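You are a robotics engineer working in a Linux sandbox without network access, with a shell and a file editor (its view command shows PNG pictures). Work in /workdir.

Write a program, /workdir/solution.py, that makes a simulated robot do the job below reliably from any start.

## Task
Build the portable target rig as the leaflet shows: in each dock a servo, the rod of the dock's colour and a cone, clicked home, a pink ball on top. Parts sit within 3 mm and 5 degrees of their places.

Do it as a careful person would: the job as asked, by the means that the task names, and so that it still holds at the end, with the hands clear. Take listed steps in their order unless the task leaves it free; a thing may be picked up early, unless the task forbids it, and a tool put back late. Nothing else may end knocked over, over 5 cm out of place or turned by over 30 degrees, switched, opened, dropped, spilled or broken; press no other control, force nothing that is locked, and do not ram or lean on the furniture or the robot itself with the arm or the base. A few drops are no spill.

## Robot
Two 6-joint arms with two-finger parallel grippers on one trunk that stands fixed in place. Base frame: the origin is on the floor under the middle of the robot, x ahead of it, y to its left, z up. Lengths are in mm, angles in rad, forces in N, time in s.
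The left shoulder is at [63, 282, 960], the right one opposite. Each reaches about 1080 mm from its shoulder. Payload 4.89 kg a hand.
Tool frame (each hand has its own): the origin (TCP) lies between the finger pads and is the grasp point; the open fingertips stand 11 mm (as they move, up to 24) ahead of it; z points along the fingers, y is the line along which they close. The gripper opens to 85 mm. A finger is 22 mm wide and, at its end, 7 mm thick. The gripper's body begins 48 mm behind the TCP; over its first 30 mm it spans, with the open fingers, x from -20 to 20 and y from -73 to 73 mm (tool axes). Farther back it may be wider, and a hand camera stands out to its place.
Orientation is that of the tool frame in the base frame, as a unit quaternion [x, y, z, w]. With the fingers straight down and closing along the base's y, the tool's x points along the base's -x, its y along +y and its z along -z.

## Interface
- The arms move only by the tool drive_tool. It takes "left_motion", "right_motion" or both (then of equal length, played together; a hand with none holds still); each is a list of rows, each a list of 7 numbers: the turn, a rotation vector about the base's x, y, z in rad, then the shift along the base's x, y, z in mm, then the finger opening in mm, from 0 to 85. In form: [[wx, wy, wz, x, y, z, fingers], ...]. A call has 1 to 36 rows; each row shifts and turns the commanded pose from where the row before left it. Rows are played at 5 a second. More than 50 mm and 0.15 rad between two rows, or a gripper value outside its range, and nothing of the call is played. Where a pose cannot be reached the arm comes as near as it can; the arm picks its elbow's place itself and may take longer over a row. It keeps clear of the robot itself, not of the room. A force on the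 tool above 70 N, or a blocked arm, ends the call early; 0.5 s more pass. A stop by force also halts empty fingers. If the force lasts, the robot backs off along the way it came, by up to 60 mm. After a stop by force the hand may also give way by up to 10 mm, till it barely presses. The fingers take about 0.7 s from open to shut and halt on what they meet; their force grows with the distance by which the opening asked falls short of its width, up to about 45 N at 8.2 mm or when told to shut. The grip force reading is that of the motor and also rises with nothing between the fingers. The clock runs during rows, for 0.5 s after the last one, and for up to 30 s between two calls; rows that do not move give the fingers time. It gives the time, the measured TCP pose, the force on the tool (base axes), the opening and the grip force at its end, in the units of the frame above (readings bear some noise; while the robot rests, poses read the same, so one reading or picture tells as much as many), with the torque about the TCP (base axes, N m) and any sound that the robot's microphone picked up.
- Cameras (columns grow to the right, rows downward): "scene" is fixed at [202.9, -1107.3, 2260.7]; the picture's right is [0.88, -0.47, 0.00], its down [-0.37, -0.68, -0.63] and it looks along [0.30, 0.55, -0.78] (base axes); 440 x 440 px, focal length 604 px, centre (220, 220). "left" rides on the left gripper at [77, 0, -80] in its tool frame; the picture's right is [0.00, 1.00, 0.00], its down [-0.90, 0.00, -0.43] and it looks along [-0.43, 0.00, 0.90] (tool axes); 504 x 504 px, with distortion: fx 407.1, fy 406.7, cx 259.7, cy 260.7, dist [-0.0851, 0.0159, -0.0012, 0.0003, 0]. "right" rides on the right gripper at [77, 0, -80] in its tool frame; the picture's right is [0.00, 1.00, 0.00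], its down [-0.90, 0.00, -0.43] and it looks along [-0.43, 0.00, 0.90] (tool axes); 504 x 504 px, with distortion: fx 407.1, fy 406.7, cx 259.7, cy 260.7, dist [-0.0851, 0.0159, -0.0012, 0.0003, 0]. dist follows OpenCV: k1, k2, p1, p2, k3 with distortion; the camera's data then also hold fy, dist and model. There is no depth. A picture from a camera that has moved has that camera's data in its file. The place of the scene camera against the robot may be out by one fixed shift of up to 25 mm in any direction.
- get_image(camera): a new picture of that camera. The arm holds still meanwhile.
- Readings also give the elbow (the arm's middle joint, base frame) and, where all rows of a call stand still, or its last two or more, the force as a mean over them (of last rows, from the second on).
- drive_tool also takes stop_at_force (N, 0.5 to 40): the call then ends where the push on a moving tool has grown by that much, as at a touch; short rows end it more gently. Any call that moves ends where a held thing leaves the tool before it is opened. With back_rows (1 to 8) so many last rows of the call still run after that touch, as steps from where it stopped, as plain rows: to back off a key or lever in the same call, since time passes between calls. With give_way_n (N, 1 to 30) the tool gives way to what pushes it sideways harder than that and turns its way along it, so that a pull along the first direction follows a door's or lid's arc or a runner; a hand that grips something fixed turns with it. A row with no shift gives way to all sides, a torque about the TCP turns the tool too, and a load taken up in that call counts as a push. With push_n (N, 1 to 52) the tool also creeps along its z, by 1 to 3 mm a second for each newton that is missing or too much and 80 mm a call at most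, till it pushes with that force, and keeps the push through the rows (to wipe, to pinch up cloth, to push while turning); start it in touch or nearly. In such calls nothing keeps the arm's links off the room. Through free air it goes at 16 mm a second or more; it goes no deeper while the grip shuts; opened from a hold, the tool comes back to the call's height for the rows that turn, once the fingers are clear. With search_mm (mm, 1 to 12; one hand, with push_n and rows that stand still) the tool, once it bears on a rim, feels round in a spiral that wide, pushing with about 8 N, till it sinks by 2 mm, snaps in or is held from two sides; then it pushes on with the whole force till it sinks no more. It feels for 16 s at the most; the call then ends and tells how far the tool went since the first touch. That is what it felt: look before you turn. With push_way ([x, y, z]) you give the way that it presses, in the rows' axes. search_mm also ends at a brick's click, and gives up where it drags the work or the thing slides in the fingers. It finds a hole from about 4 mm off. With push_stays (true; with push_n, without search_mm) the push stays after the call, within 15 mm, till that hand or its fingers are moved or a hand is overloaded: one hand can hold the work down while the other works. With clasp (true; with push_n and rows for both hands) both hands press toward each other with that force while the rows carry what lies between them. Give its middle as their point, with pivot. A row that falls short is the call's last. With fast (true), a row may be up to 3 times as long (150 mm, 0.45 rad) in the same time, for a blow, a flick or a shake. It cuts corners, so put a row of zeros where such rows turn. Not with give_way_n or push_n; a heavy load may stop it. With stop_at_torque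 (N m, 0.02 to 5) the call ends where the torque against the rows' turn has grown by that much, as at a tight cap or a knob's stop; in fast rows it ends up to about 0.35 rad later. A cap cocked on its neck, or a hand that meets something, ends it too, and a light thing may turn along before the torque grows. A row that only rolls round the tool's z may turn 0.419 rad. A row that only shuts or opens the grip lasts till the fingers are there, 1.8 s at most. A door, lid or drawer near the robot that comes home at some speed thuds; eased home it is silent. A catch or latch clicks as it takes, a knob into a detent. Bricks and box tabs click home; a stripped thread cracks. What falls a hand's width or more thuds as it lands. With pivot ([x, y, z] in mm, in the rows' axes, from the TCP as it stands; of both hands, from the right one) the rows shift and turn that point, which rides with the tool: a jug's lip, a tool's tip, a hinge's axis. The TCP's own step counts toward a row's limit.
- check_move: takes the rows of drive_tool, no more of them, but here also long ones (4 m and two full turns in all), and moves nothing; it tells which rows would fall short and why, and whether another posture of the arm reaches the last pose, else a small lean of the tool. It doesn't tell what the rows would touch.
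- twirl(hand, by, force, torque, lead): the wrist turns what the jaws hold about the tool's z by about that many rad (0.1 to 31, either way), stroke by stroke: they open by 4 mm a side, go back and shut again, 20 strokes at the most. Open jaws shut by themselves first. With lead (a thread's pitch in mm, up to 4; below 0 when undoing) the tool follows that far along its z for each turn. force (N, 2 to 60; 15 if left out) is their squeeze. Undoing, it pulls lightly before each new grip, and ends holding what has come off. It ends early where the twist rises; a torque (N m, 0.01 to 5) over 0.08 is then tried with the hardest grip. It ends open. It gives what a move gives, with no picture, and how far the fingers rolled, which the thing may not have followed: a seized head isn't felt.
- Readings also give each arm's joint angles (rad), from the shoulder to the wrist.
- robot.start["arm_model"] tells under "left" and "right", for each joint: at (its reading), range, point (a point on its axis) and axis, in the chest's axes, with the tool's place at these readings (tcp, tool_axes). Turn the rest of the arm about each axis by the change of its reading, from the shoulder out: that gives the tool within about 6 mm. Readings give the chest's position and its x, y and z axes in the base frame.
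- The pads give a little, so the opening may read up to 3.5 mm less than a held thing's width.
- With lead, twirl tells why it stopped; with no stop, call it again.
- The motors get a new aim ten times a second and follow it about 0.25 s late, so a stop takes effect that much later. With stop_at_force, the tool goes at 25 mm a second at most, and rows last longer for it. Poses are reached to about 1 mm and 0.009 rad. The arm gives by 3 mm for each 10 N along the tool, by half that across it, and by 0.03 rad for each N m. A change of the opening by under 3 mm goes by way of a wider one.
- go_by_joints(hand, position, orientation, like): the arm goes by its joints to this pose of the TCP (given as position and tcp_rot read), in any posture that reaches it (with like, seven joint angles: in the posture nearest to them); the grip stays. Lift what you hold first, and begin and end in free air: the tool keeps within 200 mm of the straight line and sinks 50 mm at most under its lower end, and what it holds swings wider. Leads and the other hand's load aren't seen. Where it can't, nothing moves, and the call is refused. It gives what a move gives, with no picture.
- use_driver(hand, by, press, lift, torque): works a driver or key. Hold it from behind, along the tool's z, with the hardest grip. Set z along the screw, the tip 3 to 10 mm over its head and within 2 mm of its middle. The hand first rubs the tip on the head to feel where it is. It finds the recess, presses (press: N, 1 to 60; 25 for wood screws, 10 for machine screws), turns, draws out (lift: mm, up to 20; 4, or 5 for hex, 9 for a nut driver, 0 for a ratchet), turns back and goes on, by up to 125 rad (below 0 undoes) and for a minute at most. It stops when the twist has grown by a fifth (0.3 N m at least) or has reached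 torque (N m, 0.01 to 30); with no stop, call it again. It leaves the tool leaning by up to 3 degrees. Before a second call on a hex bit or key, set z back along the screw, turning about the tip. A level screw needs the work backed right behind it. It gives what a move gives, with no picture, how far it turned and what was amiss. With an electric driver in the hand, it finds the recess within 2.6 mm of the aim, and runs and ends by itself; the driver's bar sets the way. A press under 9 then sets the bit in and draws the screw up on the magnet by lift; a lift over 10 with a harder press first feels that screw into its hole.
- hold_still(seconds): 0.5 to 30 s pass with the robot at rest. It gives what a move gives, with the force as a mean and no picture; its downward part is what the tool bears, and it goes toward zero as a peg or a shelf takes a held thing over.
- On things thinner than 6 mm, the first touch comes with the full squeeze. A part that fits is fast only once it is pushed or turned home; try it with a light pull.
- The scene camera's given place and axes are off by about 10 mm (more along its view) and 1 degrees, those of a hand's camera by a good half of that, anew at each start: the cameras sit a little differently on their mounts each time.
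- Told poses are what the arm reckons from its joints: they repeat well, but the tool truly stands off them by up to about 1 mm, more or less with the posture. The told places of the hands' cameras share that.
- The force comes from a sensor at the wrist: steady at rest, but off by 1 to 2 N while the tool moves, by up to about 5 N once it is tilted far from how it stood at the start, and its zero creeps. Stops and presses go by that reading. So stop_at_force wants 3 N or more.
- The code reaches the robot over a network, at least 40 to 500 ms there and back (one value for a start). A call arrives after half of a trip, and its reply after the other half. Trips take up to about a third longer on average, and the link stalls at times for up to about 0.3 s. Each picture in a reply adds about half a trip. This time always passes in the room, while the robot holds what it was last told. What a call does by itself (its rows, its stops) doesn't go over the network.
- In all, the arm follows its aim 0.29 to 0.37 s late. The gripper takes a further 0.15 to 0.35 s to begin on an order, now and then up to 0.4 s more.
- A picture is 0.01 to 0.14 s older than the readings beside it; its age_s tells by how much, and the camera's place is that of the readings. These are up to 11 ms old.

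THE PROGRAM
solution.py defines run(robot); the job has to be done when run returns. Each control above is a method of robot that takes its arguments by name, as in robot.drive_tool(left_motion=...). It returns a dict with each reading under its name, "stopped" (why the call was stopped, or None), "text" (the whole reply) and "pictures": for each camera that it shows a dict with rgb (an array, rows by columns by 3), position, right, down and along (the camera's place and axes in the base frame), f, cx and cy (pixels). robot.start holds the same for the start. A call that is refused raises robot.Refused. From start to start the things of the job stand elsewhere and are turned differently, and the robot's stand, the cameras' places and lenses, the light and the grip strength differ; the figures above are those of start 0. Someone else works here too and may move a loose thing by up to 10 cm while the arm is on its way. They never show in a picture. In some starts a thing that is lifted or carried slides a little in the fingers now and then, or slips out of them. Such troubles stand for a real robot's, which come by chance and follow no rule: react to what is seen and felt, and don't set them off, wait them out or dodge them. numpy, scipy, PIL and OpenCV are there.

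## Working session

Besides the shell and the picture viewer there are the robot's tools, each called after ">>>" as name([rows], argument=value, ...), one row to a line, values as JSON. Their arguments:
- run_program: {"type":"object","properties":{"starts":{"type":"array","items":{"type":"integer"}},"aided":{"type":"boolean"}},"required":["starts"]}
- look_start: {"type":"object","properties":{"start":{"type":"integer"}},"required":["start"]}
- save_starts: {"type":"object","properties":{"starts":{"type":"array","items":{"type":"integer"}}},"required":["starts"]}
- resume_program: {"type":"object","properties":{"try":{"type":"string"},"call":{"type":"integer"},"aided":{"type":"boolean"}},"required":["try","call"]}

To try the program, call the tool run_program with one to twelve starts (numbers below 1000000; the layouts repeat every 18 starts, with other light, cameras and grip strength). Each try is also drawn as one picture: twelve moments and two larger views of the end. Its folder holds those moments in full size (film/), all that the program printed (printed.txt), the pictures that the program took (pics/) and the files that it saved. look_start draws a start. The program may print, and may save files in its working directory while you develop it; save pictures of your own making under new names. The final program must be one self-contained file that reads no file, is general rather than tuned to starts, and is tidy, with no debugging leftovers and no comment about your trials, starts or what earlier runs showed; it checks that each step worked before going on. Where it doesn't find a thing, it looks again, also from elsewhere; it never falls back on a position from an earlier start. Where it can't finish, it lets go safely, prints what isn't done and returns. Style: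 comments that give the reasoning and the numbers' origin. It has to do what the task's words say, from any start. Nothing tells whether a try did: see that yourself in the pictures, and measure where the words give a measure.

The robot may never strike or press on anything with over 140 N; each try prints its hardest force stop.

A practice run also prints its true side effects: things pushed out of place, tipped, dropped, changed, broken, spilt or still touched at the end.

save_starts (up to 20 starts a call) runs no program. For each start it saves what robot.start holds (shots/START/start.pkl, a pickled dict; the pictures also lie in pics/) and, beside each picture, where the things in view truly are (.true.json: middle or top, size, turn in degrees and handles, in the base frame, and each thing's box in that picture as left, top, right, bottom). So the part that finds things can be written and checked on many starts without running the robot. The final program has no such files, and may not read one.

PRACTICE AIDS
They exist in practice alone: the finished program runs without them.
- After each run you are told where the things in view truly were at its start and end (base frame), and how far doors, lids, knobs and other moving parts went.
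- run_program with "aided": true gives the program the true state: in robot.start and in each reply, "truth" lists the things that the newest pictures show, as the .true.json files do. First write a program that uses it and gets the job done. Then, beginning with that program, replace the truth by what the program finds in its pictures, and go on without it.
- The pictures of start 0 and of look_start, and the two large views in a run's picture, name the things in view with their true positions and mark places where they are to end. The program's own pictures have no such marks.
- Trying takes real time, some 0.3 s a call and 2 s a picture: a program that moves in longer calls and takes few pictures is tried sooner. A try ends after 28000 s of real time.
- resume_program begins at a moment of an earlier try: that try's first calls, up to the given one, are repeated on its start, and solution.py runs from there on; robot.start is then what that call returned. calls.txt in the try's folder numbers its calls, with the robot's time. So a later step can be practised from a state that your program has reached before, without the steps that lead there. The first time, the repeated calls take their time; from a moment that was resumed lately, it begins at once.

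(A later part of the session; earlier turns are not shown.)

```bash
cd /workdir; sed -n 1600,1870p solution.py
```

```text
PART_COUNT = {"servo": 5, "cone": 5, "ball": 5, **dict.fromkeys(ROD_LENGTH, 1)}
# The search lattice is half as wide as the thinnest part.
CELL = 4.0


def views_of(point, views, most):
    """The nearest views that show a point."""
    shown = [view for view in views if view.shows(point)]
    return sorted(shown, key=lambda view: norm(view.T[:3, 3] - point))[:most]


def evidence(view, ground):
    """For each of SIGNS and each pixel: SURE where it shows, -SURE where not, 0 where the picture cannot tell."""
    uv = np.mgrid[0:view.size[1]:4, 0:view.size[0]:4][::-1].transpose(1, 2, 0) + 1.5
    on_table = ground.read(ground.table, view.on_plane(uv, TABLE_Z)).reshape(uv.shape[:2])
    shown = 2 * (view.signs(ground.plate) - SURE // 2)
    # The floor is as dark as the parts, and a ball may hide a black part.
    shown[0, (cv2.resize(on_table.astype(np.float32), view.size) < 0.99) | (view.mask("pink") > 0)] = 0
    shown[:, view.open == 0] = shown[:, [0, -1]] = shown[:, :, [0, -1]] = 0
    return shown


def read_pixels(image, uv, sign):
    u, v = (np.clip(np.rint(uv[..., k]), 0, image.shape[2 - k] - 1).astype(int) for k in (0, 1))
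    return image[sign, v, u] / np.float32(SURE)


def marked_cells(shown, ground, wanted):
    """For each of SIGNS the cells over the table in whose direction most views show it.

    White marks none, as the table itself looks white enough."""
    xy = ground.xy[::2, ::2][wanted[::2, ::2]]
    layers = []
    for z in np.arange(TABLE_Z + 3, TABLE_Z + 100, CELL):
        cells = np.c_[xy, np.full(len(xy), z)]
        total = sum(read_pixels(image, view.project(cells), slice(None)) for view, image in shown.items())
        layers.append([cells[(total[sign] > 1.2) & (name != "white")] for sign, name in enumerate(SIGNS)])
    return [np.vstack(marked) for marked in zip(*layers)]


def cells_beside(part, cells):
    return [marked[part_distance(part.shape, apply(inverse(part.T), marked)) > 5] for marked in cells]


def rest_turns(shape, leaning):
    """The ways in which a part can come to rest on level ground, or else leaning on something."""
    def round_z(R, count, span=2 * np.pi):
        return [turn(span * k / count * EZ) @ R for k in range(count)]

    if shape == "ball":
        return [np.eye(3)]
    if leaning:
        step = rad(7 if shape in ROD_LENGTH else 20)
        return [R for lean in np.arange(step, np.pi, step)
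                for spin in round_z(np.eye(3), 4 if shape == "servo" else 1, np.pi)
                for R in round_z(turn(lean * EY) @ spin, int(2 * np.pi * np.sin(lean) / step) + 1)]
    if shape == "cone":
        return [np.eye(3), turn(np.pi * EX)] + round_z(LYING["cone"][0], 16)
    if shape == "servo":
        return round_z(np.eye(3), 8, np.pi) + round_z(LYING["servo"][0], 16) + round_z(LYING["servo"][1], 16)
    return [np.eye(3)] + round_z(LYING["rod"][0], 60)


@cache
def faces(shape, direction):
    """Points on a 4 mm lattice that look black or coloured from a direction, and the sign of each."""
    middle, toward = middle_of(shape), unit(np.array(direction) + 1e-3)
    reach = max(middle[2], BALL_R) + 16
    lattice = np.mgrid[-reach:reach:CELL, -reach:reach:CELL, 0:1].reshape(3, -1).T
    eye = middle + 500 * toward
    rays = unit(middle + lattice @ (swing(EZ, toward) @ turn(0.4 * EZ)).T - eye)
    depth, colour, _ = cast(eye, rays, [Body(SOLIDS[shape], np.eye(4))])
    hit, sign = np.nonzero(norm(colour[:, None] - [LOOKS[name] for name in SIGNS], axis=2) < 0.01)
    return eye + rays[hit] * depth[hit, None], sign


# Heights on a part's axis that show one sign from nearly all sides. The second is for when the first is hidden,
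# or hangs over the table's edge.
ANCHORS = {"servo": [(73, "black"), (15, "black")], "cone": [(42, "black"), (12, "black")], "ball": [(0, "pink")],
           "white": [(70, "black"), (112, "black")],
           **{colour: [(41, colour)] for colour in ROD_LENGTH if colour in HUES}}
# How well a guess must agree with the views (from -1 to 1) to be worth a fit. A guess is coarse, so thin and
# two-coloured parts agree little even when it is right.
LEAST_SCORE = {"cone": 0.3, "ball": 0.3, "servo": -0.05, "white": 0.15}


def proposals(shape, anchor, cells, shown, ground, leaning):
    """(area, part) for resting parts that account for a good deal of what the views show."""
    point, sign = anchor[0] * EZ, SIGNS.index(anchor[1])
    tiles, tile_of = np.unique(cells[sign][:, :2] // 48, axis=0, return_inverse=True)
    rests = [(R, Part(shape, pose(-R @ point, R)).bounds[0][2]) for R in rest_turns(shape, leaning)]
    found = []
    for tile in range(len(tiles)):
        anchors = cells[sign][tile_of.ravel() == tile]
        middle = anchors.mean(0)
        level = 80 if leaning else min(ground.read(ground.height, anchors).max(), RACK_H)
        views = views_of(middle, shown, 5)
        shifts = [view.project(anchors) - view.project(middle) for view in views]
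        for R, below in rests:
            gap = anchors[:, 2] + below - TABLE_Z
            resting = np.flatnonzero((gap > (-14 if shape == "ball" else -3)) & (gap < level + 3))
            if len(resting) and len(views) > 1:
                score, most = 0.0, 0
                for view, shift in zip(views, shifts):
                    points, signs = faces(shape, tuple(np.rint(4 * unit((view.T[:3, 3] - middle) @ R))))
                    uv = view.project(middle + (points - point) @ R.T)
                    score = score + read_pixels(shown[view], uv + shift[resting, None], signs).sum(1, dtype=float)
                    most += len(points)
                if score.max() > LEAST_SCORE.get(shape, -0.2) * most:
                    T = pose(anchors[resting[score.argmax()]] - R @ point, R)
                    found.append((score.max() / len(views), Part(shape, T)))
    return sorted(found, key=lambda entry: -entry[0])[:25 if leaning else None]


def filling(part, views, others, plate):
    """How many of a part's points that are not hidden look as they should, and how many there are."""
    right = total = 0.0
    for view in views:
        eye = view.T[:3, 3]
        points, signs = faces(part.shape, tuple(np.rint(8 * unit((eye - part.middle) @ part.T[:3, :3]))))
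        points = apply(part.T, points)
        uv = view.project(points)
        seen = (view.within(uv) & (view.sample(view.open, uv) > 0)
                & (cast(eye, unit(points - eye), others)[0] > norm(points - eye, axis=1)))
        right, total = right + read_pixels(view.signs(plate), uv, signs)[seen].sum(dtype=float), total + seen.sum()
    return right, total


def judge(part, result, views, others, plate):
    """A fit's merit: the share of its edges that are found times the share of its faces that look right."""
    right, total = filling(part, views, others, plate)
    return result.quality * right / (total + 5)


def is_gone(part, views, others, plate):
    """Whether the views show a good piece of the part's place, and no part there."""
    right, total = filling(part, views, others, plate)
    return total > 25 and right < 0.35 * total


def overlap(a, b):
    """Whether two parts would have to share space."""
    if norm(a.middle - b.middle) > 150:
        return False
    return (part_distance(b.shape, apply(inverse(b.T) @ a.T, BEADS[a.shape][:, :3])) < 2).mean() > 0.2


def settled(part, ground):
    """A part that seems to lean a little stands upright, and one that lies touches the ground.

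    Its height is seen to within 4 mm; if it reaches deeper than that, it dips into a hole that the map lacks."""
    axis = part.T[:3, 2]
    if part.lean < 0.1:
        R, gap = swing(axis, EZ) @ part.T[:3, :3], 0.0
    else:
        # A round part is turned about its axis so that one of the grips comes from straight above.
        R = part.T[:3, :3] if part.kind == "servo" else swing(EZ, axis) @ turn(heading(axis) * EZ)
        lowest = part.corners[part.corners[:, 2].argmin()]
        gap = lowest[2] - TABLE_Z - ground.read(ground.height, lowest)
    return Part(part.shape, pose(part.middle - R @ middle_of(part.shape) - gap * (-4 < gap < 3) * EZ, R))


def find_parts(views, ground, known, seats):
    """The parts that the views show on the ground or in open seats, other than the known ones.

    A wrong guess has a merit of under 0.4; a rod, which is glossy and thin, seldom gets more than 0.7."""
    shown = {view: evidence(view, ground) for view in views}
    # A ball may have rolled into the gap beside the table.
    cells = marked_cells(shown, ground, ground.grown(ground.table, 60) & ground.grown(ground.height < ground.TALL, 30))
    for part in known:
        cells = cells_beside(part, cells)
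    wanted = {shape: count - sum(part.shape == shape for part in known) for shape, count in PART_COUNT.items()}
    tried, results, sure = [], [], list(known)

    def lacking(shape):
        return sum(part.shape == shape for part in sure) < PART_COUNT[shape]

    def guesses():
        yield from (Part(seat.shape, raised(seat.T, up)) for seat in seats for up in (0, 6) if known)
        for k, leaning in ((0, False), (1, False), (0, True)):
            tried.clear()
            queue = [entry for shape in filter(lacking, wanted) for anchor in ANCHORS[shape][k:k + 1]
                     for entry in proposals(shape, anchor, cells, shown, ground, leaning)]
            yield from (guess for _, guess in sorted(queue, key=lambda entry: -entry[0]))

    for guess in guesses():
        alike = sum(other.shape == guess.shape and abs(other.lean - guess.lean) < 0.3
                    and norm(other.middle - guess.middle) < 30 for other in tried)
        if alike >= 3 or not lacking(guess.shape) or any(overlap(guess, part) for part in sure):
            continue
        tried.append(guess)
        seen_by = views_of(guess.middle, views, 7)
        others = ground.bodies + [part.body for part in sure if norm(part.middle - guess.middle) < 200]
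        spread = np.r_[[1e-4 if guess.kind == "ball" else 0.15] * 3, [5] * 3]
        result = fit(guess.body.solids, guess.T, spread, pose(guess.middle), seen_by, others, (6, 5, 4, 3, 2, 2))
        part = Part(guess.shape, result.T)
        merit = judge(part, result, seen_by, others, ground.plate)
        results.append((merit, part))
        if merit > (0.5 if part.kind == "rod" else 0.62) and not any(overlap(part, other) for other in sure):
            sure.append(part)
            cells[:] = cells_beside(part, cells)
    found = []
    for merit, part in sorted(results, key=lambda entry: -entry[0]):
        if (merit > (0.3 if part.shape in HUES else 0.43 if part.shape == "white" else 0.37) and wanted[part.shape] > 0
                and not any(overlap(part, other) for other in [*known, *found])):
            wanted[part.shape] -= 1
            found.append(part)
    return [settled(part, ground) for part in found]


# ---------------------------------------------------------------------------
# Close looks
# ---------------------------------------------------------------------------
# How far edges are sought (px), round by round, for a part that may be up to about 10 mm off.
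WIDE_REACHES = (22, 16, 11, 7, 5, 3, 2)


def without_spin(part, T):
    """A round part's pose T, turned back about its axis to match the part's pose: that turn cannot be seen."""
    if part.kind == "servo":
        return T
    R = part.T[:3, :3]
    return pose(T[:3, 3], R if part.kind == "ball" else swing(R[:, 2], T[:3, 2]) @ R)


def measure(part, spread, about, view, others, plate, reaches=(8, 5, 3, 3, 2)):
    """A part as one view shows it, with the merit of that fit."""
    spread = np.multiply(spread, [1e-3] * 3 + [1] * 3) if part.kind == "ball" else spread
    result = fit(part.body.solids, part.T, spread, about, [view], others, reaches)
    seen = Part(part.shape, without_spin(part, result.T), part.dock)
    return judge(seen, result, [view], others + view.fingers(), plate), seen


def measure_resting(part, view, others, plate):
    """A loose part near where it is expected. It may have shifted or turned, but it keeps its height."""
    tip, sink = (0.004, 1.2) if part.lean < 0.1 else (0.008, 0.5) if part.kind == "rod" else (0.04, 1.2)
    near = measure(part, (tip, tip, 0.06, 2, 2, sink), pose(part.middle), view, others, plate)
    if near[0] > 0.55:
        return near
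    # A rod has about 7 degrees of play in the rack.
    tip = 0.05 if part.kind == "rod" and part.lean < 0.2 else tip
    wide = measure(part, (tip, tip, 0.2, 6, 6, sink), pose(part.middle), view, others, plate, WIDE_REACHES)
    return max(near, wide, key=lambda entry: entry[0])


def ends_found(part, view, others):
    """The share of the edges across a part's axis that show in place. A rod's long sides fit almost any slide."""
    line = outline(view, part.body, others + view.fingers())
    across = np.abs(line.normals @ unit(view.project(part.middle) - view.project(part.T[:3, 3]))) > 0.8
    if not across.any():
        return 0.0
    offset, strength = find_edges(view, view.project(apply(part.T, line.points[across])), line.normals[across],
                                  line.contrast[across], 5)
    return np.mean((np.abs(offset) < 2) & (strength > 0.1))


def measure_held(shape, grip, view, others, plate):
    """A held part. The pads fix it across their faces; along them it may have slid down, or turned."""
    shape = "squeezed ball" if shape == "ball" else shape
    part = Part(shape, view.tool @ inverse(grip.T))
    pinch = backed(view.tool, 12 - fingertip(grip.width))
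    fits = [measure(part, (0.008, 0.015, 0.008, 1.0, 0.4, 1.0), pinch, view, others, plate)]

    def score(entry):
        merit, seen = entry
        return 0.6 * merit + 0.4 * ends_found(seen, view, others) if seen.kind == "rod" else merit

    if score(fits[0]) < 0.6:
        across = view.tool[:3, 1]
        down = unit(across * across[2] - EZ)
        for slide, tip in itertools.product(range(0, 60 if part.kind == "rod" else 40, 8),
```

```bash
cd /workdir; sed -n 1870,2290p solution.py
```

```text
        for slide, tip in itertools.product(range(0, 60 if part.kind == "rod" else 40, 8),
                                            (0,) if part.kind == "ball" else (0, -0.2, 0.2)):
            slid = Part(shape, twisted(pinch, (0, tip, 0, 0, 0, 0)) @ inverse(pinch) @ shifted(part.T, slide * down))
            fits.append(measure(slid, (0.02, 0.15, 0.02, 6, 0.5, 6), pinch, view, others, plate, WIDE_REACHES))
            if score(fits[-1]) > 0.7:
                break
    # A slide is believed only where it explains the picture clearly better.
    return max(fits, key=lambda entry: score(entry) + 0.1 * (entry is fits[0]))


# ---------------------------------------------------------------------------
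# The job
# ---------------------------------------------------------------------------
# Twenty parts, a few that have to be put aside first, and twice as many steps again for troubles.
MOST_STEPS = 80


class Trouble(Exception):
    """Something is not as it was thought to be. The job goes on after a fresh look at the place, or at everything."""

    def __init__(self, text, place=None):
        super().__init__(text)
        self.place = place


def is_loss(stopped):
    return "left the tool" in (stopped or "")


def is_over(tool, goal, lift):
    """Whether the tool can go down to its goal from here. A part that slid may be in its socket already."""
    offset = tool[:3, 3] - goal[:3, 3]
    return (norm(twist_between(tool, goal)[:3]) < 0.06
            and (norm(offset - lift * EZ) < 8 or (norm(offset[:2]) < 2.5 and -4 < offset[2] < lift)))


class Job:
    def __init__(self, robot):
        readings = dict(robot.start)
        self.hands = {name: Hand(name, robot, readings) for name in HANDS}
        self.ground, self.parts = None, []
        self.random = np.random.default_rng(0)

    @property
    def planner(self):
        return Planner({name: hand.arm for name, hand in self.hands.items()}, self.ground, self.parts)

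    def room(self):
        return Room(self.ground or UnseenGround, self.parts)

    def bodies(self, without=None):
        return self.ground.bodies + [part.body for part in self.parts if part is not without]

    # -- Moving through free air ---------------------------------------------
    def go(self, hand, tool, spheres, pace=1.0):
        """Send the tool to a pose, slowly where it is cramped; False if there is no way."""
        passage = Passage(hand.arm, self.room(), spheres, hand.tool, tool)
        way = passage.any()
        if way:
            hand.travel(way, pace if passage.end_room.min() > 5 else 0.4)
        return bool(way)

    def reach(self, hand, tool, opening):
        """Go with an empty hand. The fingers need less room when they close on leaving and open on arriving."""
        if hand.opening > opening:
            hand.set_fingers(opening)
        there = self.go(hand, tool, hand_spheres(hand.opening)) and hand.miss(tool) < 4
        if there and hand.opening < opening:
            hand.set_fingers(opening)
        return there

    def park(self, hand):
        parked = hand.arm.parked
        if hand.miss(parked) > 15 and not self.reach(hand, parked, FULL_GAP):
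            hand.move([hand.tool, backed(hand.tool, 50)], stop_at_force=15)
            self.reach(hand, parked, FULL_GAP)

    def use(self, name):
        for hand in self.hands.values():
            if hand.name != name:
                self.park(hand)
        return self.hands[name]

    # -- Looking round ---------------------------------------------------------
    def sweep(self, hand, aims):
        """Views for a list of (target, distance, azimuth, pitch, roll); from farther off where there is no room."""
        self.use(hand.name)
        spheres, views = hand_spheres(FULL_GAP), []
        for target, distance, *angles in aims:
            tools = np.array([aimed(target, distance + extra, *angles) for extra in (0, 60, 120, 180)])
            q, usable = hand.arm.solve(tools)
            usable &= self.room().clearance(*hand.arm.spheres(q, spheres)) > 20
            if usable.any() and self.reach(hand, tools[usable.argmax()], FULL_GAP):
                views.append(hand.look())
        return views

    def survey(self):
        """Look over the whole table with both hands, calibrate on the plate, and map the ground and the parts.

        Each later survey looks from somewhat different places."""
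        views, plate = [], None
        shift = self.random.uniform(-40, 40, 3) * (1, 1, 0) * (self.ground is not None)
        for hand in self.hands.values():
            s = hand.side
            above = self.sweep(hand, [((840, s * y, TABLE_Z) + shift, 510, 0, 25, 0) for y in (650, 430, 210, -10)])
            if self.ground is None and above:
                hand.camera.grey = table_colour(above)
            views += above
            plate = find_plate(views)
            middle = apply(plate, (-10, 30 * s, PLATE_H)) if plate is not None else np.array([800, 0, TABLE_Z])
            # Rolled views tell the camera's mount from the plate's place; flat ones show the parts from the side.
            views += self.sweep(hand, [(middle + shift, 380, -25 * s, 20, 75), (middle + shift, 380, -25 * s, 20, -75),
                                       (middle + shift, 380, -25 * s, 38, 0),
                                       ((930, 200 * s, 760) + shift, 400, 0, 25, 0),
                                       ((930, 480 * s, 760) + shift, 400, 0, 25, 0),
                                       ((730, 520 * s, 760) + shift, 400, 25 * s, 42, 0),
                                       ((720, 300 * s, 760) + shift, 400, -15 * s, 42, 0)])
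        plate = find_plate(views)
        result = calibrate(views, plate) if plate is not None else None
        if result is None or result.quality < 0.5:
            return
        self.parts = [seated(part.kind, part.dock, result.T) if part.dock else part for part in self.parts]
        self.ground = Ground(views, result.T, self.parts)
        self.take_stock(views)
        self.ground = Ground(views, result.T, self.parts)

    def look_round(self, place):
        """Look at a place from several sides, and find the parts that are missing there."""
        target, views = np.array([np.clip(place[0], 680, 1000), place[1], TABLE_Z + 30]), []
        for hand in sorted(self.hands.values(), key=lambda hand: -hand.side * target[1]):
            toward = np.degrees(heading(target - hand.arm.base))
            if len(views) < 4:
                views += self.sweep(hand, [(target, 370, toward + aside + self.random.uniform(-8, 8), pitch, 0)
                                           for aside, pitch in ((-45, 32), (0, 40), (45, 32), (20, 12), (-20, 18))])
        if len(views) > 1:
            self.take_stock(views)

    def take_stock(self, views):
        """Strike off the parts that are not where they were (those clicked home cannot leave); look for all missing."""
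        self.parts = [part for part in self.parts if (part.dock and part.kind != "ball")
                      or not is_gone(part, views_of(part.middle, views, 5), self.bodies(part), self.ground.plate)]
        if not self.knows_all():
            seats = [seat for kind in KINDS for seat in self.planner.ready_seats(kind)]
            for part in find_parts(views, self.ground, self.parts, seats):
                in_cone = [seat for seat in seats
                           if seat.kind == part.kind == "ball" and norm(seat.middle - part.middle) < 6]
                self.parts.append(in_cone[0] if in_cone else part)

    def inspect(self):
        """Look at the towers from both sides; True if every part shows in its place."""
        views = []
        for hand in self.hands.values():
            target = apply(self.ground.plate, (0, 70 * hand.side, 190))
            views += self.sweep(hand, [(target, 400, -35 * hand.side, 55, 0), (target, 400, 10 * hand.side, 50, 0)])
        self.take_stock(views)
        return self.knows_all()

    def knows_all(self):
        return self.ground is not None and len(self.parts) == sum(PART_COUNT.values())

    def check_neighbours(self, view, part):
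        """The loose parts near one that is to be taken must still be where the plan has them."""
        for other in self.planner.loose:
            if (norm(other.middle - view.tool[:3, 3]) < 220
                    and is_gone(other, [view], self.bodies(other) + [part.body], self.ground.plate)):
                self.parts[self.parts.index(other)] = part
                raise Trouble(f"a {other.name} is no longer in its place", other.middle)

    # -- Taking and putting ----------------------------------------------------
    def take(self, hand, move):
        """Pick a part up and return the grip as it really is; None if the part turns out to be fast in its seat."""
        part, grip = move.part, move.grip
        lying_rod = part.kind == "rod" and part.lean > 1
        if not self.reach(hand, backed(move.start @ grip.T, BACK_OFF), grip.opening):
            hand.arm.mishaps.append(move.start @ grip.T)
            raise Trouble(f"the hand did not get to the {part.name}", hand.tool[:3, 3])
        unladen, view = hand.load() if part.kind == "rod" else None, hand.look()
        self.parts.remove(part)
        merit, seen = measure_resting(Part(part.shape, move.start), view, self.bodies(), self.ground.plate)
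        tool = seen.T @ grip.T

        def give_up(text):
            hand.arm.mishaps.append(tool)
            hand.let_go(grip.opening)
            return Trouble(text, part.middle)

        # A lying rod that is seen end on shows little of itself.
        if merit < (0.12 if lying_rod else 0.3) or norm(seen.middle - part.middle) > 5:
            hand.arm.mishaps.append(move.start @ grip.T)
            raise Trouble(f"the {part.name} is not where it was", part.middle)
        self.check_neighbours(view, seen)
        touched = hand.move([view.tool, backed(tool, BACK_OFF - 5), tool], step=5, stop_at_force=7)
        if hand.miss(tool) > 3:
            raise give_up(f"the fingers met something at the {part.name}")
        if lying_rod:
            # It is too thin to be gripped by sight alone: the fingertips feel for the ground under it.
            if touched or hand.move([tool, raised(tool, -3.5)], step=0.9, stop_at_force=4):
                hand.move([hand.tool, raised(hand.tool, 0.5)])
            tool = raised(tool, hand.tool[2, 3] - tool[2, 3])
            grip = grip._replace(T=inverse(seen.T) @ tool)
        hand.set_fingers(BALL_OPENING if part.kind == "ball" else 0)
        # The pads give by up to 3.5 mm; how far foam gives depends on the strength of the grip.
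        least, most = (-6, 7) if part.kind == "ball" else (-3.5, 2.5)
        if not least < hand.gap - shut_gap(part.shape, grip) < most:
            raise give_up(f"the fingers did not get the {part.name}")
        stopped = hand.move([tool, raised(tool, lift_for(seen, self.room()))], step=5, stop_at_force=20)
        # A rod weighs under 0.5 N, and the reading is good to 1 N. One that has jammed in the rack lifts the rack.
        if (stopped and not is_loss(stopped)) or (part.kind == "rod" and hand.load() - unladen > 1.7):
            hand.move([hand.tool, tool], step=5, stop_at_force=20)
            seats = [seat for seat in self.planner.ready_seats(part.kind)
                     if seat.shape == part.shape and norm(seat.middle - seen.middle) < 3]
            if not seats:
                raise give_up(f"the {part.name} is caught on something")
            hand.let_go(grip.opening)
            self.parts += seats
            return None
        held = self.check_grip(hand, hand.look(), part.shape, grip, 2.5)
        if part.kind != "rod" and norm(held.T[:3, 3] - grip.T[:3, 3]) > 10:
            # Little of so short a part is left between the pads. It is still over its place, so it is taken anew.
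            hand.move([hand.tool, tool], step=2.5, stop_at_force=4)
            raise give_up(f"the {part.name} has slid in the fingers")
        return held

    def check_grip(self, hand, view, shape, grip, slack=0.0):
        """The grip as a view shows it now; a change of less than slack (mm) is passed over."""
        lost = hand.gap < 3
        if not lost:
            merit, seen = measure_held(shape, grip, view, self.bodies(), self.ground.plate)
            change = twist_between(inverse(grip.T), inverse(view.tool) @ seen.T)
            # The fingers do not shut on a ball, so only the picture can tell whether it is still there.
            lost = shape == "ball" and (norm(change[3:]) > 24
                                        or is_gone(seen, [view], view.fingers(), self.ground.plate))
        if lost:
            hand.set_fingers(grip.opening)
            raise Trouble(f"the {Part(shape, None).name} has slipped from the fingers", hand.tool[:3, 3])
        if merit < 0.3 or max(norm(change[3:]), 60 * norm(change[:3])) < slack:
            return grip
        return grip._replace(T=inverse(seen.T) @ view.tool)

    def seat_in(self, view, goal, held):
        """How far the view shows a seat to be from where it is reckoned; the hand's own errors are part of that."""
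        plate = self.ground.plate
        if goal.kind == "servo":
            result = fit(PLATE, plate, (0.002, 0.002, 0.004, 1.5, 1.5, 0.6), pose(goal.T[:3, 3]), [view],
                         self.bodies()[1:] + [held.body])
            return result.T @ inverse(plate) if result.quality > 0.35 or result.length < 40 else None
        under = next(part for part in self.parts
                     if part.dock == goal.dock and part.kind == KINDS[KINDS.index(goal.kind) - 1])
        others = self.bodies(under) + [held.body]
        merit, seen = measure(under, (0.004, 0.004, 0.004, 1.2, 1.2, 0.6), pose(goal.T[:3, 3]), view, others, plate)
        if merit > 0.35:
            return seen.T @ inverse(under.T)
        return None if is_gone(under, [view], others, plate) else np.eye(4)

    def click_home(self, hand, start, tool):
        """Lower a part into its socket; True once it is fast. It clicks at about 5 N."""
        def still_loose(stopped):
            return not hand.clicked and not is_loss(stopped)

        def at_depth():
            return -6 < hand.tool[2, 3] - tool[2, 3] < 4

        hand.clicked = False
        pressing = still_loose(hand.move([start, raised(tool, start[2, 3] - tool[2, 3] - 3), raised(tool, -3)],
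                                         step=2.5, stop_at_force=7))
        if pressing and hand.tool[2, 3] > tool[2, 3] + 3:
            pressing = still_loose(hand.wait(4, push_n=13, push_way=[0, 0, -1], search_mm=4))
        if pressing and at_depth() and still_loose(hand.wait(6, push_n=14, push_way=[0, 0, -1])) and at_depth():
            # No click was heard: a light pull tells whether the part is fast.
            deep = hand.tool
            hand.move([deep, raised(deep, 9)], step=1.5, stop_at_force=19)
            return hand.tool[2, 3] < deep[2, 3] + 2
        return hand.clicked

    def put(self, hand, grip, goal):
        """Put the held part at a goal. Returns None when that is done, and else the grip that still holds it."""
        # Fingertips may reach a little below a lying rod, so the table is felt for from a few mm higher.
        slack = 4.0 if goal.kind == "rod" and goal.lean > 1 else 0.0
        lift, T = LIFT[goal.kind], None
        for _ in range(4):
            if T is None:
                cost, T = rate(hand.arm, self.room(), goal.shape, grip, raised(goal.T, slack))
                if cost == np.inf:
                    break
                # The foam ball is held lightly, so it is carried gently.
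                if not self.go(hand, raised(T @ grip.T, lift), carried_spheres(goal.shape, grip),
                               0.6 if goal.kind == "ball" else 1.0):
                    break
            view = hand.look()
            grip = self.check_grip(hand, view, goal.shape, grip)
            if not is_over(view.tool, T @ grip.T, lift):
                T = None
                continue
            offset = self.seat_in(view, goal, Part(goal.shape, view.tool @ inverse(grip.T))) if goal.dock else np.eye(4)
            if offset is None:
                break
            tool = offset @ T @ grip.T
            if goal.dock and goal.kind != "ball":
                done = self.click_home(hand, view.tool, tool)
            else:
                stopped = hand.move([view.tool, raised(tool, lift - 3), raised(tool, -1 - slack)],
                                    step=2.5, stop_at_force=4)
                # The bare table may be met early, by a part that has slid down; a cone must be met where it is.
                done = hand.tool[2, 3] < tool[2, 3] + 4 or not (goal.dock or is_loss(stopped))
            if done:
                hand.let_go(grip.opening)
                self.confirm(hand.look(), Part(goal.shape, raised(T, -slack), goal.dock), goal)
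                return None
            hand.move([hand.tool, raised(hand.tool, lift + tool[2, 3] - hand.tool[2, 3])], step=5)
        return grip

    def confirm(self, view, placed, goal):
        merit, seen = measure_resting(placed, view, self.bodies(), self.ground.plate)
        if merit < 0.15 or is_gone(placed, [view], self.bodies(), self.ground.plate):
            raise Trouble(f"the {goal.name} did not stay where it was put", goal.middle)
        self.parts.append(goal if goal.dock or merit < 0.35 else seen)

    def put_aside(self, hand, grip, part):
        """Get rid of a held part: where it came from, on a free spot, or as a last resort on whatever is beneath."""
        for spot in [part] + self.planner.spots(Part(part.shape, hand.tool @ inverse(grip.T))):
            grip = self.put(hand, grip, spot)
            if grip is None:
                return
        hand.set_down()

    def carry_out(self, move):
        hand = self.use(move.hand)
        if isinstance(move, Nudge):
            return self.push(hand, move)
        grip = self.take(hand, move)
        grip = grip and self.put(hand, grip, move.goal)
        if grip:
            hand.arm.mishaps.append(move.start @ move.grip.T)
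            self.put_aside(hand, grip, move.part)
            raise Trouble(f"the {move.part.name} could not be put in its place")

    def push(self, hand, nudge):
        """Push a part gently with the fingertips, and look where it has got to."""
        before = backed(nudge.start, BACK_OFF)
        hand.arm.mishaps.append(nudge.start)
        if self.reach(hand, before, 0.0):
            if not hand.move([hand.tool, before, nudge.start], step=5, stop_at_force=7):
                hand.move([nudge.start, nudge.end], step=4, stop_at_force=7)
                hand.move([hand.tool, nudge.start], step=10)
            hand.move([hand.tool, before], step=15)
        self.parts.remove(nudge.part)
        self.look_round(nudge.part.middle)

    # -- The whole ---------------------------------------------------------------
    def next_move(self, tidy, in_order):
        """The leaflet's order is all servos, then the rods, the cones and the balls."""
        planner = self.planner
        for kind in filter(planner.wanted, KINDS):
            for move in planner.moves(kind, tidy):
                if planner.has_way(move, self.hands[move.hand].tool):
                    return move
            if in_order:
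                break
        return None

    def build(self):
        """Move after move. A part that cannot be found or fitted holds up the rest for two surveys."""
        tidy, vain_surveys = True, 0
        for _ in range(MOST_STEPS):
            patient = vain_surveys < 2
            move = self.next_move(tidy, patient) if self.knows_all() or (self.ground and not patient) else None
            if move:
                try:
                    self.carry_out(move)
                    tidy = tidy and not (isinstance(move, Move) and move.goal.dock)
                except Trouble as trouble:
                    print(f"{trouble}; looking again")
                    self.survey() if trouble.place is None else self.look_round(trouble.place)
                    tidy, vain_surveys = True, 0
            elif self.knows_all() and not self.planner.loose:
                if self.inspect():
                    return
            elif vain_surveys < 4:
                known = len(self.parts)
                self.survey()
                vain_surveys = 0 if len(self.parts) > known else vain_surveys + 1
            else:
                return

    def stand_back(self):
        for hand in self.hands.values():
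            hand.set_down()
        for hand in self.hands.values():
            self.park(hand)

    def report(self):
        missing = [f"the {kind} in the {dock} dock" for dock in DOCK_AT for kind in KINDS
                   if not any(part.dock == dock and part.kind == kind for part in self.parts)]
        print(f"Not done: {', '.join(missing)}." if missing else "The rig is built.")


def attempt(step):
    """Whether a step ran to its end, without a refused call or a failed reckoning."""
    try:
        step()
        return True
    except Exception as error:
        print(f"Interrupted by {error!r}")
        return False


def run(robot):
    job = Job(robot)
    # However the work ends, the hands are emptied and drawn back; after an interruption it is taken up again.
    for _ in range(3):
        ended = attempt(job.build)
        attempt(job.stand_back)
        if ended:
            break
    job.report()
```

>>> run_program(starts=[84,85,86,87,88,89], aided=false)

```text
start 84: the program ran to its end; ended at 1004 s after 405 calls; force stops 0; side effects: none; picture: runs/033_start84/film.png
truly, at the start (base frame, mm): target ball middle [783.0, -332.0, 775.0], turned -90.0 degrees; target ball middle [783.0, -420.0, 775.0], turned -90.0 degrees; target ball middle [790.0, -625.0, 769.0], turned -97.0 degrees; target ball middle [643.0, -401.0, 769.0], turned 115.0 degrees; target ball middle [664.0, -226.0, 769.0], turned 40.0 degrees; target servo middle [874.0, 399.0, 782.0], turned -130.0 degrees; red grip rod middle [765.0, 214.0, 787.0], turned -88.0 degrees; ball cone middle [833.0, -105.0, 779.0], turned 167.0 degrees; target servo middle [652.0, 166.0, 782.0], turned -124.0 degrees; blue grip rod middle [830.0, 321.0,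 827.0], turned -88.0 degrees; ball cone middle [765.0, -184.0, 779.0], turned 74.0 degrees; target servo middle [984.0, 51.0, 782.0], turned -95.0 degrees; yellow grip rod middle [762.0, 284.0, 797.0], turned -88.0 degrees; ball cone middle [1074.0, -369.0, 769.0], turned -95.0 degrees; target servo middle [663.0, 7.0, 782.0], turned 73.0 degrees; green grip rod middle [836.0, 182.0, 817.0], turned -88.0 degrees
truly, at the end (base frame, mm): target ball middle [870.0, -145.0, 1028.0], turned -60.0 degrees; target ball middle [790.0, -220.0, 1008.0], turned -73.0 degrees; target ball middle [870.0, 5.0, 1048.0], turned -52.0 degrees; target ball middle [790.0, -70.0, 988.0], turned 144.0 degrees; target ball middle [790.0, 80.0, 968.0], turned 70.0 degrees; target servo middle [870.0, -145.0, 795.0], turned -91.0 degrees; red grip rod middle [790.0, 80.0, 862.0], turned -89.0 degrees; ball cone middle [790.0, 80.0, 919.0], turned -175.0 degrees; target servo middle [790.0, -220.0, 795.0], turned -90.0 degrees; blue grip rod middle [870.0, 5.0, 902.0], turned -112.0 degrees; ball cone middle [870.0, 5.0, 999.0], turned 75.0 degrees; target servo middle [790.0, 80.0, 795.0], turned -90.0 degrees; yellow grip rod middle [790.0, -70.0, 872.0], turned -122.0 degrees; ball cone middle [790.0, -220.0, 959.0], turned -86.0 degrees; target servo middle [870.0, 5.0, 795.0], turned 90.0 degrees; green grip rod middle [870.0, -145.0, 892.0], turned -101.0 degrees
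the ball has slid in the fingers; looking again
The rig is built.

start 85: the program ran to its end; ended at 1036 s after 387 calls; force stops 0; side effects: none; picture: runs/033_start85/film.png
truly, at the start (base frame, mm): target ball middle [999.0, -292.0, 769.0], turned -6.0 degrees; target ball middle [711.0, -667.0, 769.0], turned 157.0 degrees; target ball middle [783.0, -558.0, 775.0], turned -90.0 degrees; target ball middle [640.0, -240.0, 769.0], turned 161.0 degrees; target ball middle [732.0, -334.0, 775.0], turned -52.0 degrees; target servo middle [723.0, 251.0, 782.0], turned -125.0 degrees; red grip rod middle [836.0, 250.0, 787.0], turned -116.0 degrees; ball cone middle [1014.0, -178.0, 769.0], turned -16.0 degrees; target servo middle [651.0, 14.0, 782.0], turned -140.0 degrees; blue grip rod middle [945.0, 313.0, 827.0], turned -116.0 degrees; ball cone middle [914.0, -455.0, 779.0], turned 87.0 degrees; target servo middle [670.0, -89.0, 782.0], turned -6.0 degrees; yellow grip rod middle [867.0, 313.0, 797.0], turned -116.0 degrees; ball cone middle [858.0, -564.0, 779.0], turned -108.0 degrees; target servo middle [652.0, 158.0, 782.0], turned -67.0 degrees; green grip rod middle [883.0, 188.0, 817.0], turned -116.0 degrees
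truly, at the end (base frame, mm): target ball middle [790.0, -120.0, 988.0], turned -54.0 degrees; target ball middle [870.0, -45.0, 1048.0], turned -158.0 degrees; target ball middle [790.0, -270.0, 1008.0], turned -75.0 degrees; target ball middle [790.0, 30.0, 968.0], turned -167.0 degrees; target ball middle [870.0, -195.0, 1028.0], turned -143.0 degrees; target servo middle [870.0, -45.0, 795.0], turned -90.0 degrees; red grip rod middle [790.0, 30.0, 862.0], turned -132.0 degrees; ball cone middle [870.0, -195.0, 979.0], turned 46.0 degrees; target servo middle [790.0, -120.0, 795.0], turned -90.0 degrees; blue grip rod middle [870.0, -45.0, 902.0], turned -132.0 degrees; ball cone middle [790.0, -120.0, 939.0], turned 119.0 degrees; target servo middle [870.0, -195.0, 795.0], turned -90.0 degrees; yellow grip rod middle [790.0, -120.0, 872.0], turned -149.0 degrees; ball cone middle [870.0, -45.0, 999.0], turned -78.0 degrees; target servo middle [790.0, -270.0, 795.0], turned -90.0 degrees; green grip rod middle [870.0, -195.0, 892.0], turned -146.0 degrees
the cone is not where it was; looking again
The rig is built.

start 86: the program ran to its end; ended at 924 s after 406 calls; force stops 0; side effects: none; picture: runs/033_start86/film.png
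truly, at the start (base frame, mm): target ball middle [675.0, -64.0, 769.0], turned 103.0 degrees; target ball middle [690.0, -152.0, 769.0], turned 177.0 degrees; target ball middle [786.0, -184.0, 775.0], turned -81.0 degrees; target ball middle [707.0, -276.0, 775.0], turned -90.0 degrees; target ball middle [692.0, -511.0, 769.0], turned -153.0 degrees; target servo middle [1077.0, 290.0, 782.0], turned -22.0 degrees; red grip rod middle [857.0, 311.0, 787.0], turned -88.0 degrees; ball cone middle [934.0, -146.0, 769.0], turned -43.0 degrees; target servo middle [675.0, 397.0, 782.0], turned 155.0 degrees; blue grip rod middle [923.0, 418.0, 827.0], turned -88.0 degrees; ball cone middle [896.0, -508.0, 769.0], turned -70.0 degrees; target servo middle [916.0, 493.0, 782.0], turned -108.0 degrees; yellow grip rod middle [854.0, 381.0, 797.0], turned -88.0 degrees; ball cone middle [1057.0, -297.0, 769.0], turned -56.0 degrees; target servo middle [1012.0, 288.0, 782.0], turned -87.0 degrees; green grip rod middle [928.0, 278.0, 817.0], turned -88.0 degrees
truly, at the end (base frame, mm): target ball middle [870.0, 105.0, 1048.0], turned 87.0 degrees; target ball middle [790.0, 180.0, 968.0], turned -152.0 degrees; target ball middle [790.0, 30.0, 988.0], turned 6.0 degrees; target ball middle [790.0, -120.0, 1008.0], turned -74.0 degrees; target ball middle [870.0, -45.0, 1028.0], turned -122.0 degrees; target servo middle [790.0, 180.0, 795.0], turned -90.0 degrees; red grip rod middle [790.0, 180.0, 862.0], turned -104.0 degrees; ball cone middle [870.0, -45.0, 979.0], turned -43.0 degrees; target servo middle [870.0, -45.0, 795.0], turned 90.0 degrees; blue grip rod middle [870.0, 105.0, 902.0], turned -106.0 degrees; ball cone middle [790.0, 180.0, 919.0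], turned -26.0 degrees; target servo middle [790.0, -120.0, 795.0], turned -90.0 degrees; yellow grip rod middle [790.0, 30.0, 872.0], turned -115.0 degrees; ball cone middle [790.0, -120.0, 959.0], turned -70.0 degrees; target servo middle [870.0, 105.0, 795.0], turned -90.0 degrees; green grip rod middle [870.0, -45.0, 892.0], turned -100.0 degrees
the ball has slid in the fingers; looking again
The rig is built.

start 87: the program ran to its end; ended at 857 s after 377 calls; force stops 0; side effects: none; picture: runs/033_start87/film.png
truly, at the start (base frame, mm): target ball middle [671.0, 43.0, 769.0], turned 66.0 degrees; target ball middle [1048.0, -142.0, 769.0], turned 151.0 degrees; target ball middle [958.0, -451.0, 769.0], turned -149.0 degrees; target ball middle [698.0, -309.0, 775.0], turned -175.0 degrees; target ball middle [861.0, -481.0, 769.0], turned 131.0 degrees; target servo middle [1042.0, 574.0, 782.0], turned -3.0 degrees; red grip rod middle [810.0, 396.0, 787.0], turned -85.0 degrees; ball cone middle [698.0, -435.0, 769.0], turned 153.0 degrees; target servo middle [641.0, 164.0, 782.0], turned -69.0 degrees; blue grip rod middle [871.0, 507.0, 827.0], turned -85.0 degrees; ball cone middle [964.0, 40.0, 769.0], turned -145.0 degrees; target servo middle [1041.0, 141.0, 782.0], turned 78.0 degrees; yellow grip rod middle [804.0, 466.0, 797.0], turned -85.0 degrees; ball cone middle [770.0, -234.0, 781.0], turned 153.0 degrees; target servo middle [684.0, 292.0, 782.0], turned -99.0 degrees; green grip rod middle [883.0, 367.0, 817.0], turned -85.0 degrees
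truly, at the end (base frame, mm): target ball middle [790.0, 230.0, 968.0], turned 81.0 degrees; target ball middle [870.0, 5.0, 1028.0], turned 150.0 degrees; target ball middle [870.0, 155.0, 1048.0], turned -102.0 degrees; target ball middle [790.0, -70.0, 1008.0], turned -160.0 degrees; target ball middle [790.0, 80.0, 988.0], turned 175.0 degrees; target servo middle [870.0, 155.0, 795.0], turned -90.0 degrees; red grip rod middle [790.0, 230.0, 862.0], turned -101.0 degrees; ball cone middle [790.0, 80.0, 939.0], turned -163.0 degrees; target servo middle [790.0, -70.0, 795.0], turned -91.0 degrees; blue grip rod middle [870.0, 155.0, 902.0], turned -109.0 degrees; ball cone middle [870.0, 155.0, 999.0], turned -145.0 degrees; target servo middle [790.0, 230.0, 795.0], turned 90.0 degrees; yellow grip rod middle [790.0, 80.0, 872.0], turned -111.0 degrees; ball cone middle [790.0, -70.0, 959.0], turned 168.0 degrees; target servo middle [870.0, 5.0, 795.0], turned -90.0 degrees; green grip rod middle [870.0, 5.0, 892.0], turned -103.0 degrees
The rig is built.

start 88: the program ran to its end; ended at 889 s after 366 calls; force stops 0; side effects: none; picture: runs/033_start88/film.png
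truly, at the start (base frame, mm): target ball middle [654.0, -173.0, 769.0], turned -134.0 degrees; target ball middle [885.0, -565.0, 769.0], turned 33.0 degrees; target ball middle [783.0, -458.0, 775.0], turned -90.0 degrees; target ball middle [781.0, -574.0, 769.0], turned -62.0 degrees; target ball middle [653.0, -444.0, 769.0], turned 61.0 degrees; target servo middle [1002.0, 264.0, 782.0], turned 101.0 degrees; red grip rod middle [838.0, 299.0, 787.0], turned -101.0 degrees; ball cone middle [847.0, -248.0, 762.0], turned 0.0 degrees; target servo middle [753.0, 430.0, 782.0], turned 144.0 degrees; blue grip rod middle [927.0, 389.0, 827.0], turned -101.0 degrees; ball cone middle [760.0, -234.0, 769.0], turned -134.0 degrees; target servo middle [705.0, 357.0, 782.0], turned -62.0 degrees; yellow grip rod middle [851.0, 368.0, 797.0], turned -101.0 degrees; ball cone middle [957.0, -135.0, 769.0], turned -12.0 degrees; target servo middle [987.0, 126.0, 782.0], turned -120.0 degrees; green grip rod middle [900.0, 251.0, 817.0], turned -101.0 degrees
truly, at the end (base frame, mm): target ball middle [790.0, 130.0, 968.0], turned -119.0 degrees; target ball middle [790.0, -20.0, 988.0], turned 63.0 degrees; target ball middle [790.0, -170.0, 1008.0], turned -60.0 degrees; target ball middle [870.0, 55.0, 1048.0], turned -33.0 degrees; target ball middle [870.0, -95.0, 1028.0], turned 77.0 degrees; target servo middle [790.0, 130.0, 795.0], turned 90.0 degrees; red grip rod middle [790.0, 130.0, 862.0], turned -117.0 degrees; ball cone middle [790.0, -170.0, 959.0], turned 122.0 degrees; target servo middle [790.0, -20.0, 795.0], turned 90.0 degrees; blue grip rod middle [870.0, 55.0, 902.0], turned -117.0 degrees; ball cone middle [870.0, 55.0, 999.0],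 turned -119.0 degrees; target servo middle [790.0, -170.0, 795.0], turned -90.0 degrees; yellow grip rod middle [790.0, -20.0, 872.0], turned -128.0 degrees; ball cone middle [870.0, -95.0, 979.0], turned -13.0 degrees; target servo middle [870.0, -95.0, 795.0], turned -90.0 degrees; green grip rod middle [870.0, -95.0, 892.0], turned -127.0 degrees
The rig is built.

start 89: the program ran to its end; ended at 935 s after 409 calls; force stops 0; side effects: none; picture: runs/033_start89/film.png
truly, at the start (base frame, mm): target ball middle [904.0, -546.0, 769.0], turned -82.0 degrees; target ball middle [991.0, -158.0, 769.0], turned 113.0 degrees; target ball middle [778.0, -550.0, 769.0], turned 130.0 degrees; target ball middle [631.0, -215.0, 769.0], turned 92.0 degrees; target ball middle [633.0, -484.0, 769.0], turned 135.0 degrees; target servo middle [984.0, 236.0, 782.0], turned 123.0 degrees; red grip rod middle [814.0, 267.0, 787.0], turned -83.0 degrees; ball cone middle [868.0, -421.0, 779.0], turned -144.0 degrees; target servo middle [773.0, 485.0, 782.0], turned 164.0 degrees; blue grip rod middle [871.0, 379.0, 827.0], turned -83.0 degrees; ball cone middle [1045.0, 53.0, 769.0], turned -55.0 degrees; target servo middle [1062.0, 402.0, 782.0], turned 92.0 degrees; yellow grip rod middle [806.0, 336.0, 797.0], turned -83.0 degrees; ball cone middle [849.0, -170.0, 779.0], turned 93.0 degrees; target servo middle [649.0, 137.0, 782.0], turned 73.0 degrees; green grip rod middle [888.0, 241.0, 817.0], turned -83.0 degrees
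truly, at the end (base frame, mm): target ball middle [870.0, -95.0, 1028.0], turned -52.0 degrees; target ball middle [790.0, -170.0, 1008.0], turned 86.0 degrees; target ball middle [870.0, 55.0, 1048.0], turned 158.0 degrees; target ball middle [790.0, 130.0, 968.0], turned 112.0 degrees; target ball middle [790.0, -20.0, 988.0], turned 166.0 degrees; target servo middle [870.0, 55.0, 795.0], turned 90.0 degrees; red grip rod middle [790.0, 130.0, 862.0], turned -99.0 degrees; ball cone middle [870.0, -95.0, 979.0], turned -115.0 degrees; target servo middle [790.0, -20.0, 795.0], turned 90.0 degrees; blue grip rod middle [870.0, 55.0, 902.0], turned -100.0 degrees; ball cone middle [790.0, 130.0, 919.0], turned -108.0 degrees; target servo middle [790.0, 130.0, 795.0], turned 90.0 degrees; yellow grip rod middle [790.0, -20.0, 872.0], turned -97.0 degrees; ball cone middle [790.0, -20.0, 939.0], turned 93.0 degrees; target servo middle [790.0, -170.0, 795.0], turned 90.0 degrees; green grip rod middle [870.0, -95.0, 892.0], turned -111.0 degrees
the cone is not where it was; looking again
The rig is built.
```

```bash
cd /workdir; cp solution.py final_v2.py; ls runs/033_start84 runs/033_start84/film; for s in 84 85 86 87 88 89; do echo == $s; cat runs/033_start$s/printed.txt; done
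```

```text
runs/033_start84:
calls.txt
film
film.png
pics
printed.txt
solution.py

runs/033_start84/film:
00_0s.png
01_27s.png
02_68s.png
03_125s.png
04_179s.png
05_226s.png
06_334s.png
07_422s.png
08_586s.png
09_729s.png
10_950s.png
11_1004s.png
== 84
the ball has slid in the fingers; looking again
The rig is built.
== 85
the cone is not where it was; looking again
The rig is built.
== 86
the ball has slid in the fingers; looking again
The rig is built.
== 87
The rig is built.
== 88
The rig is built.
== 89
the cone is not where it was; looking again
The rig is built.
```

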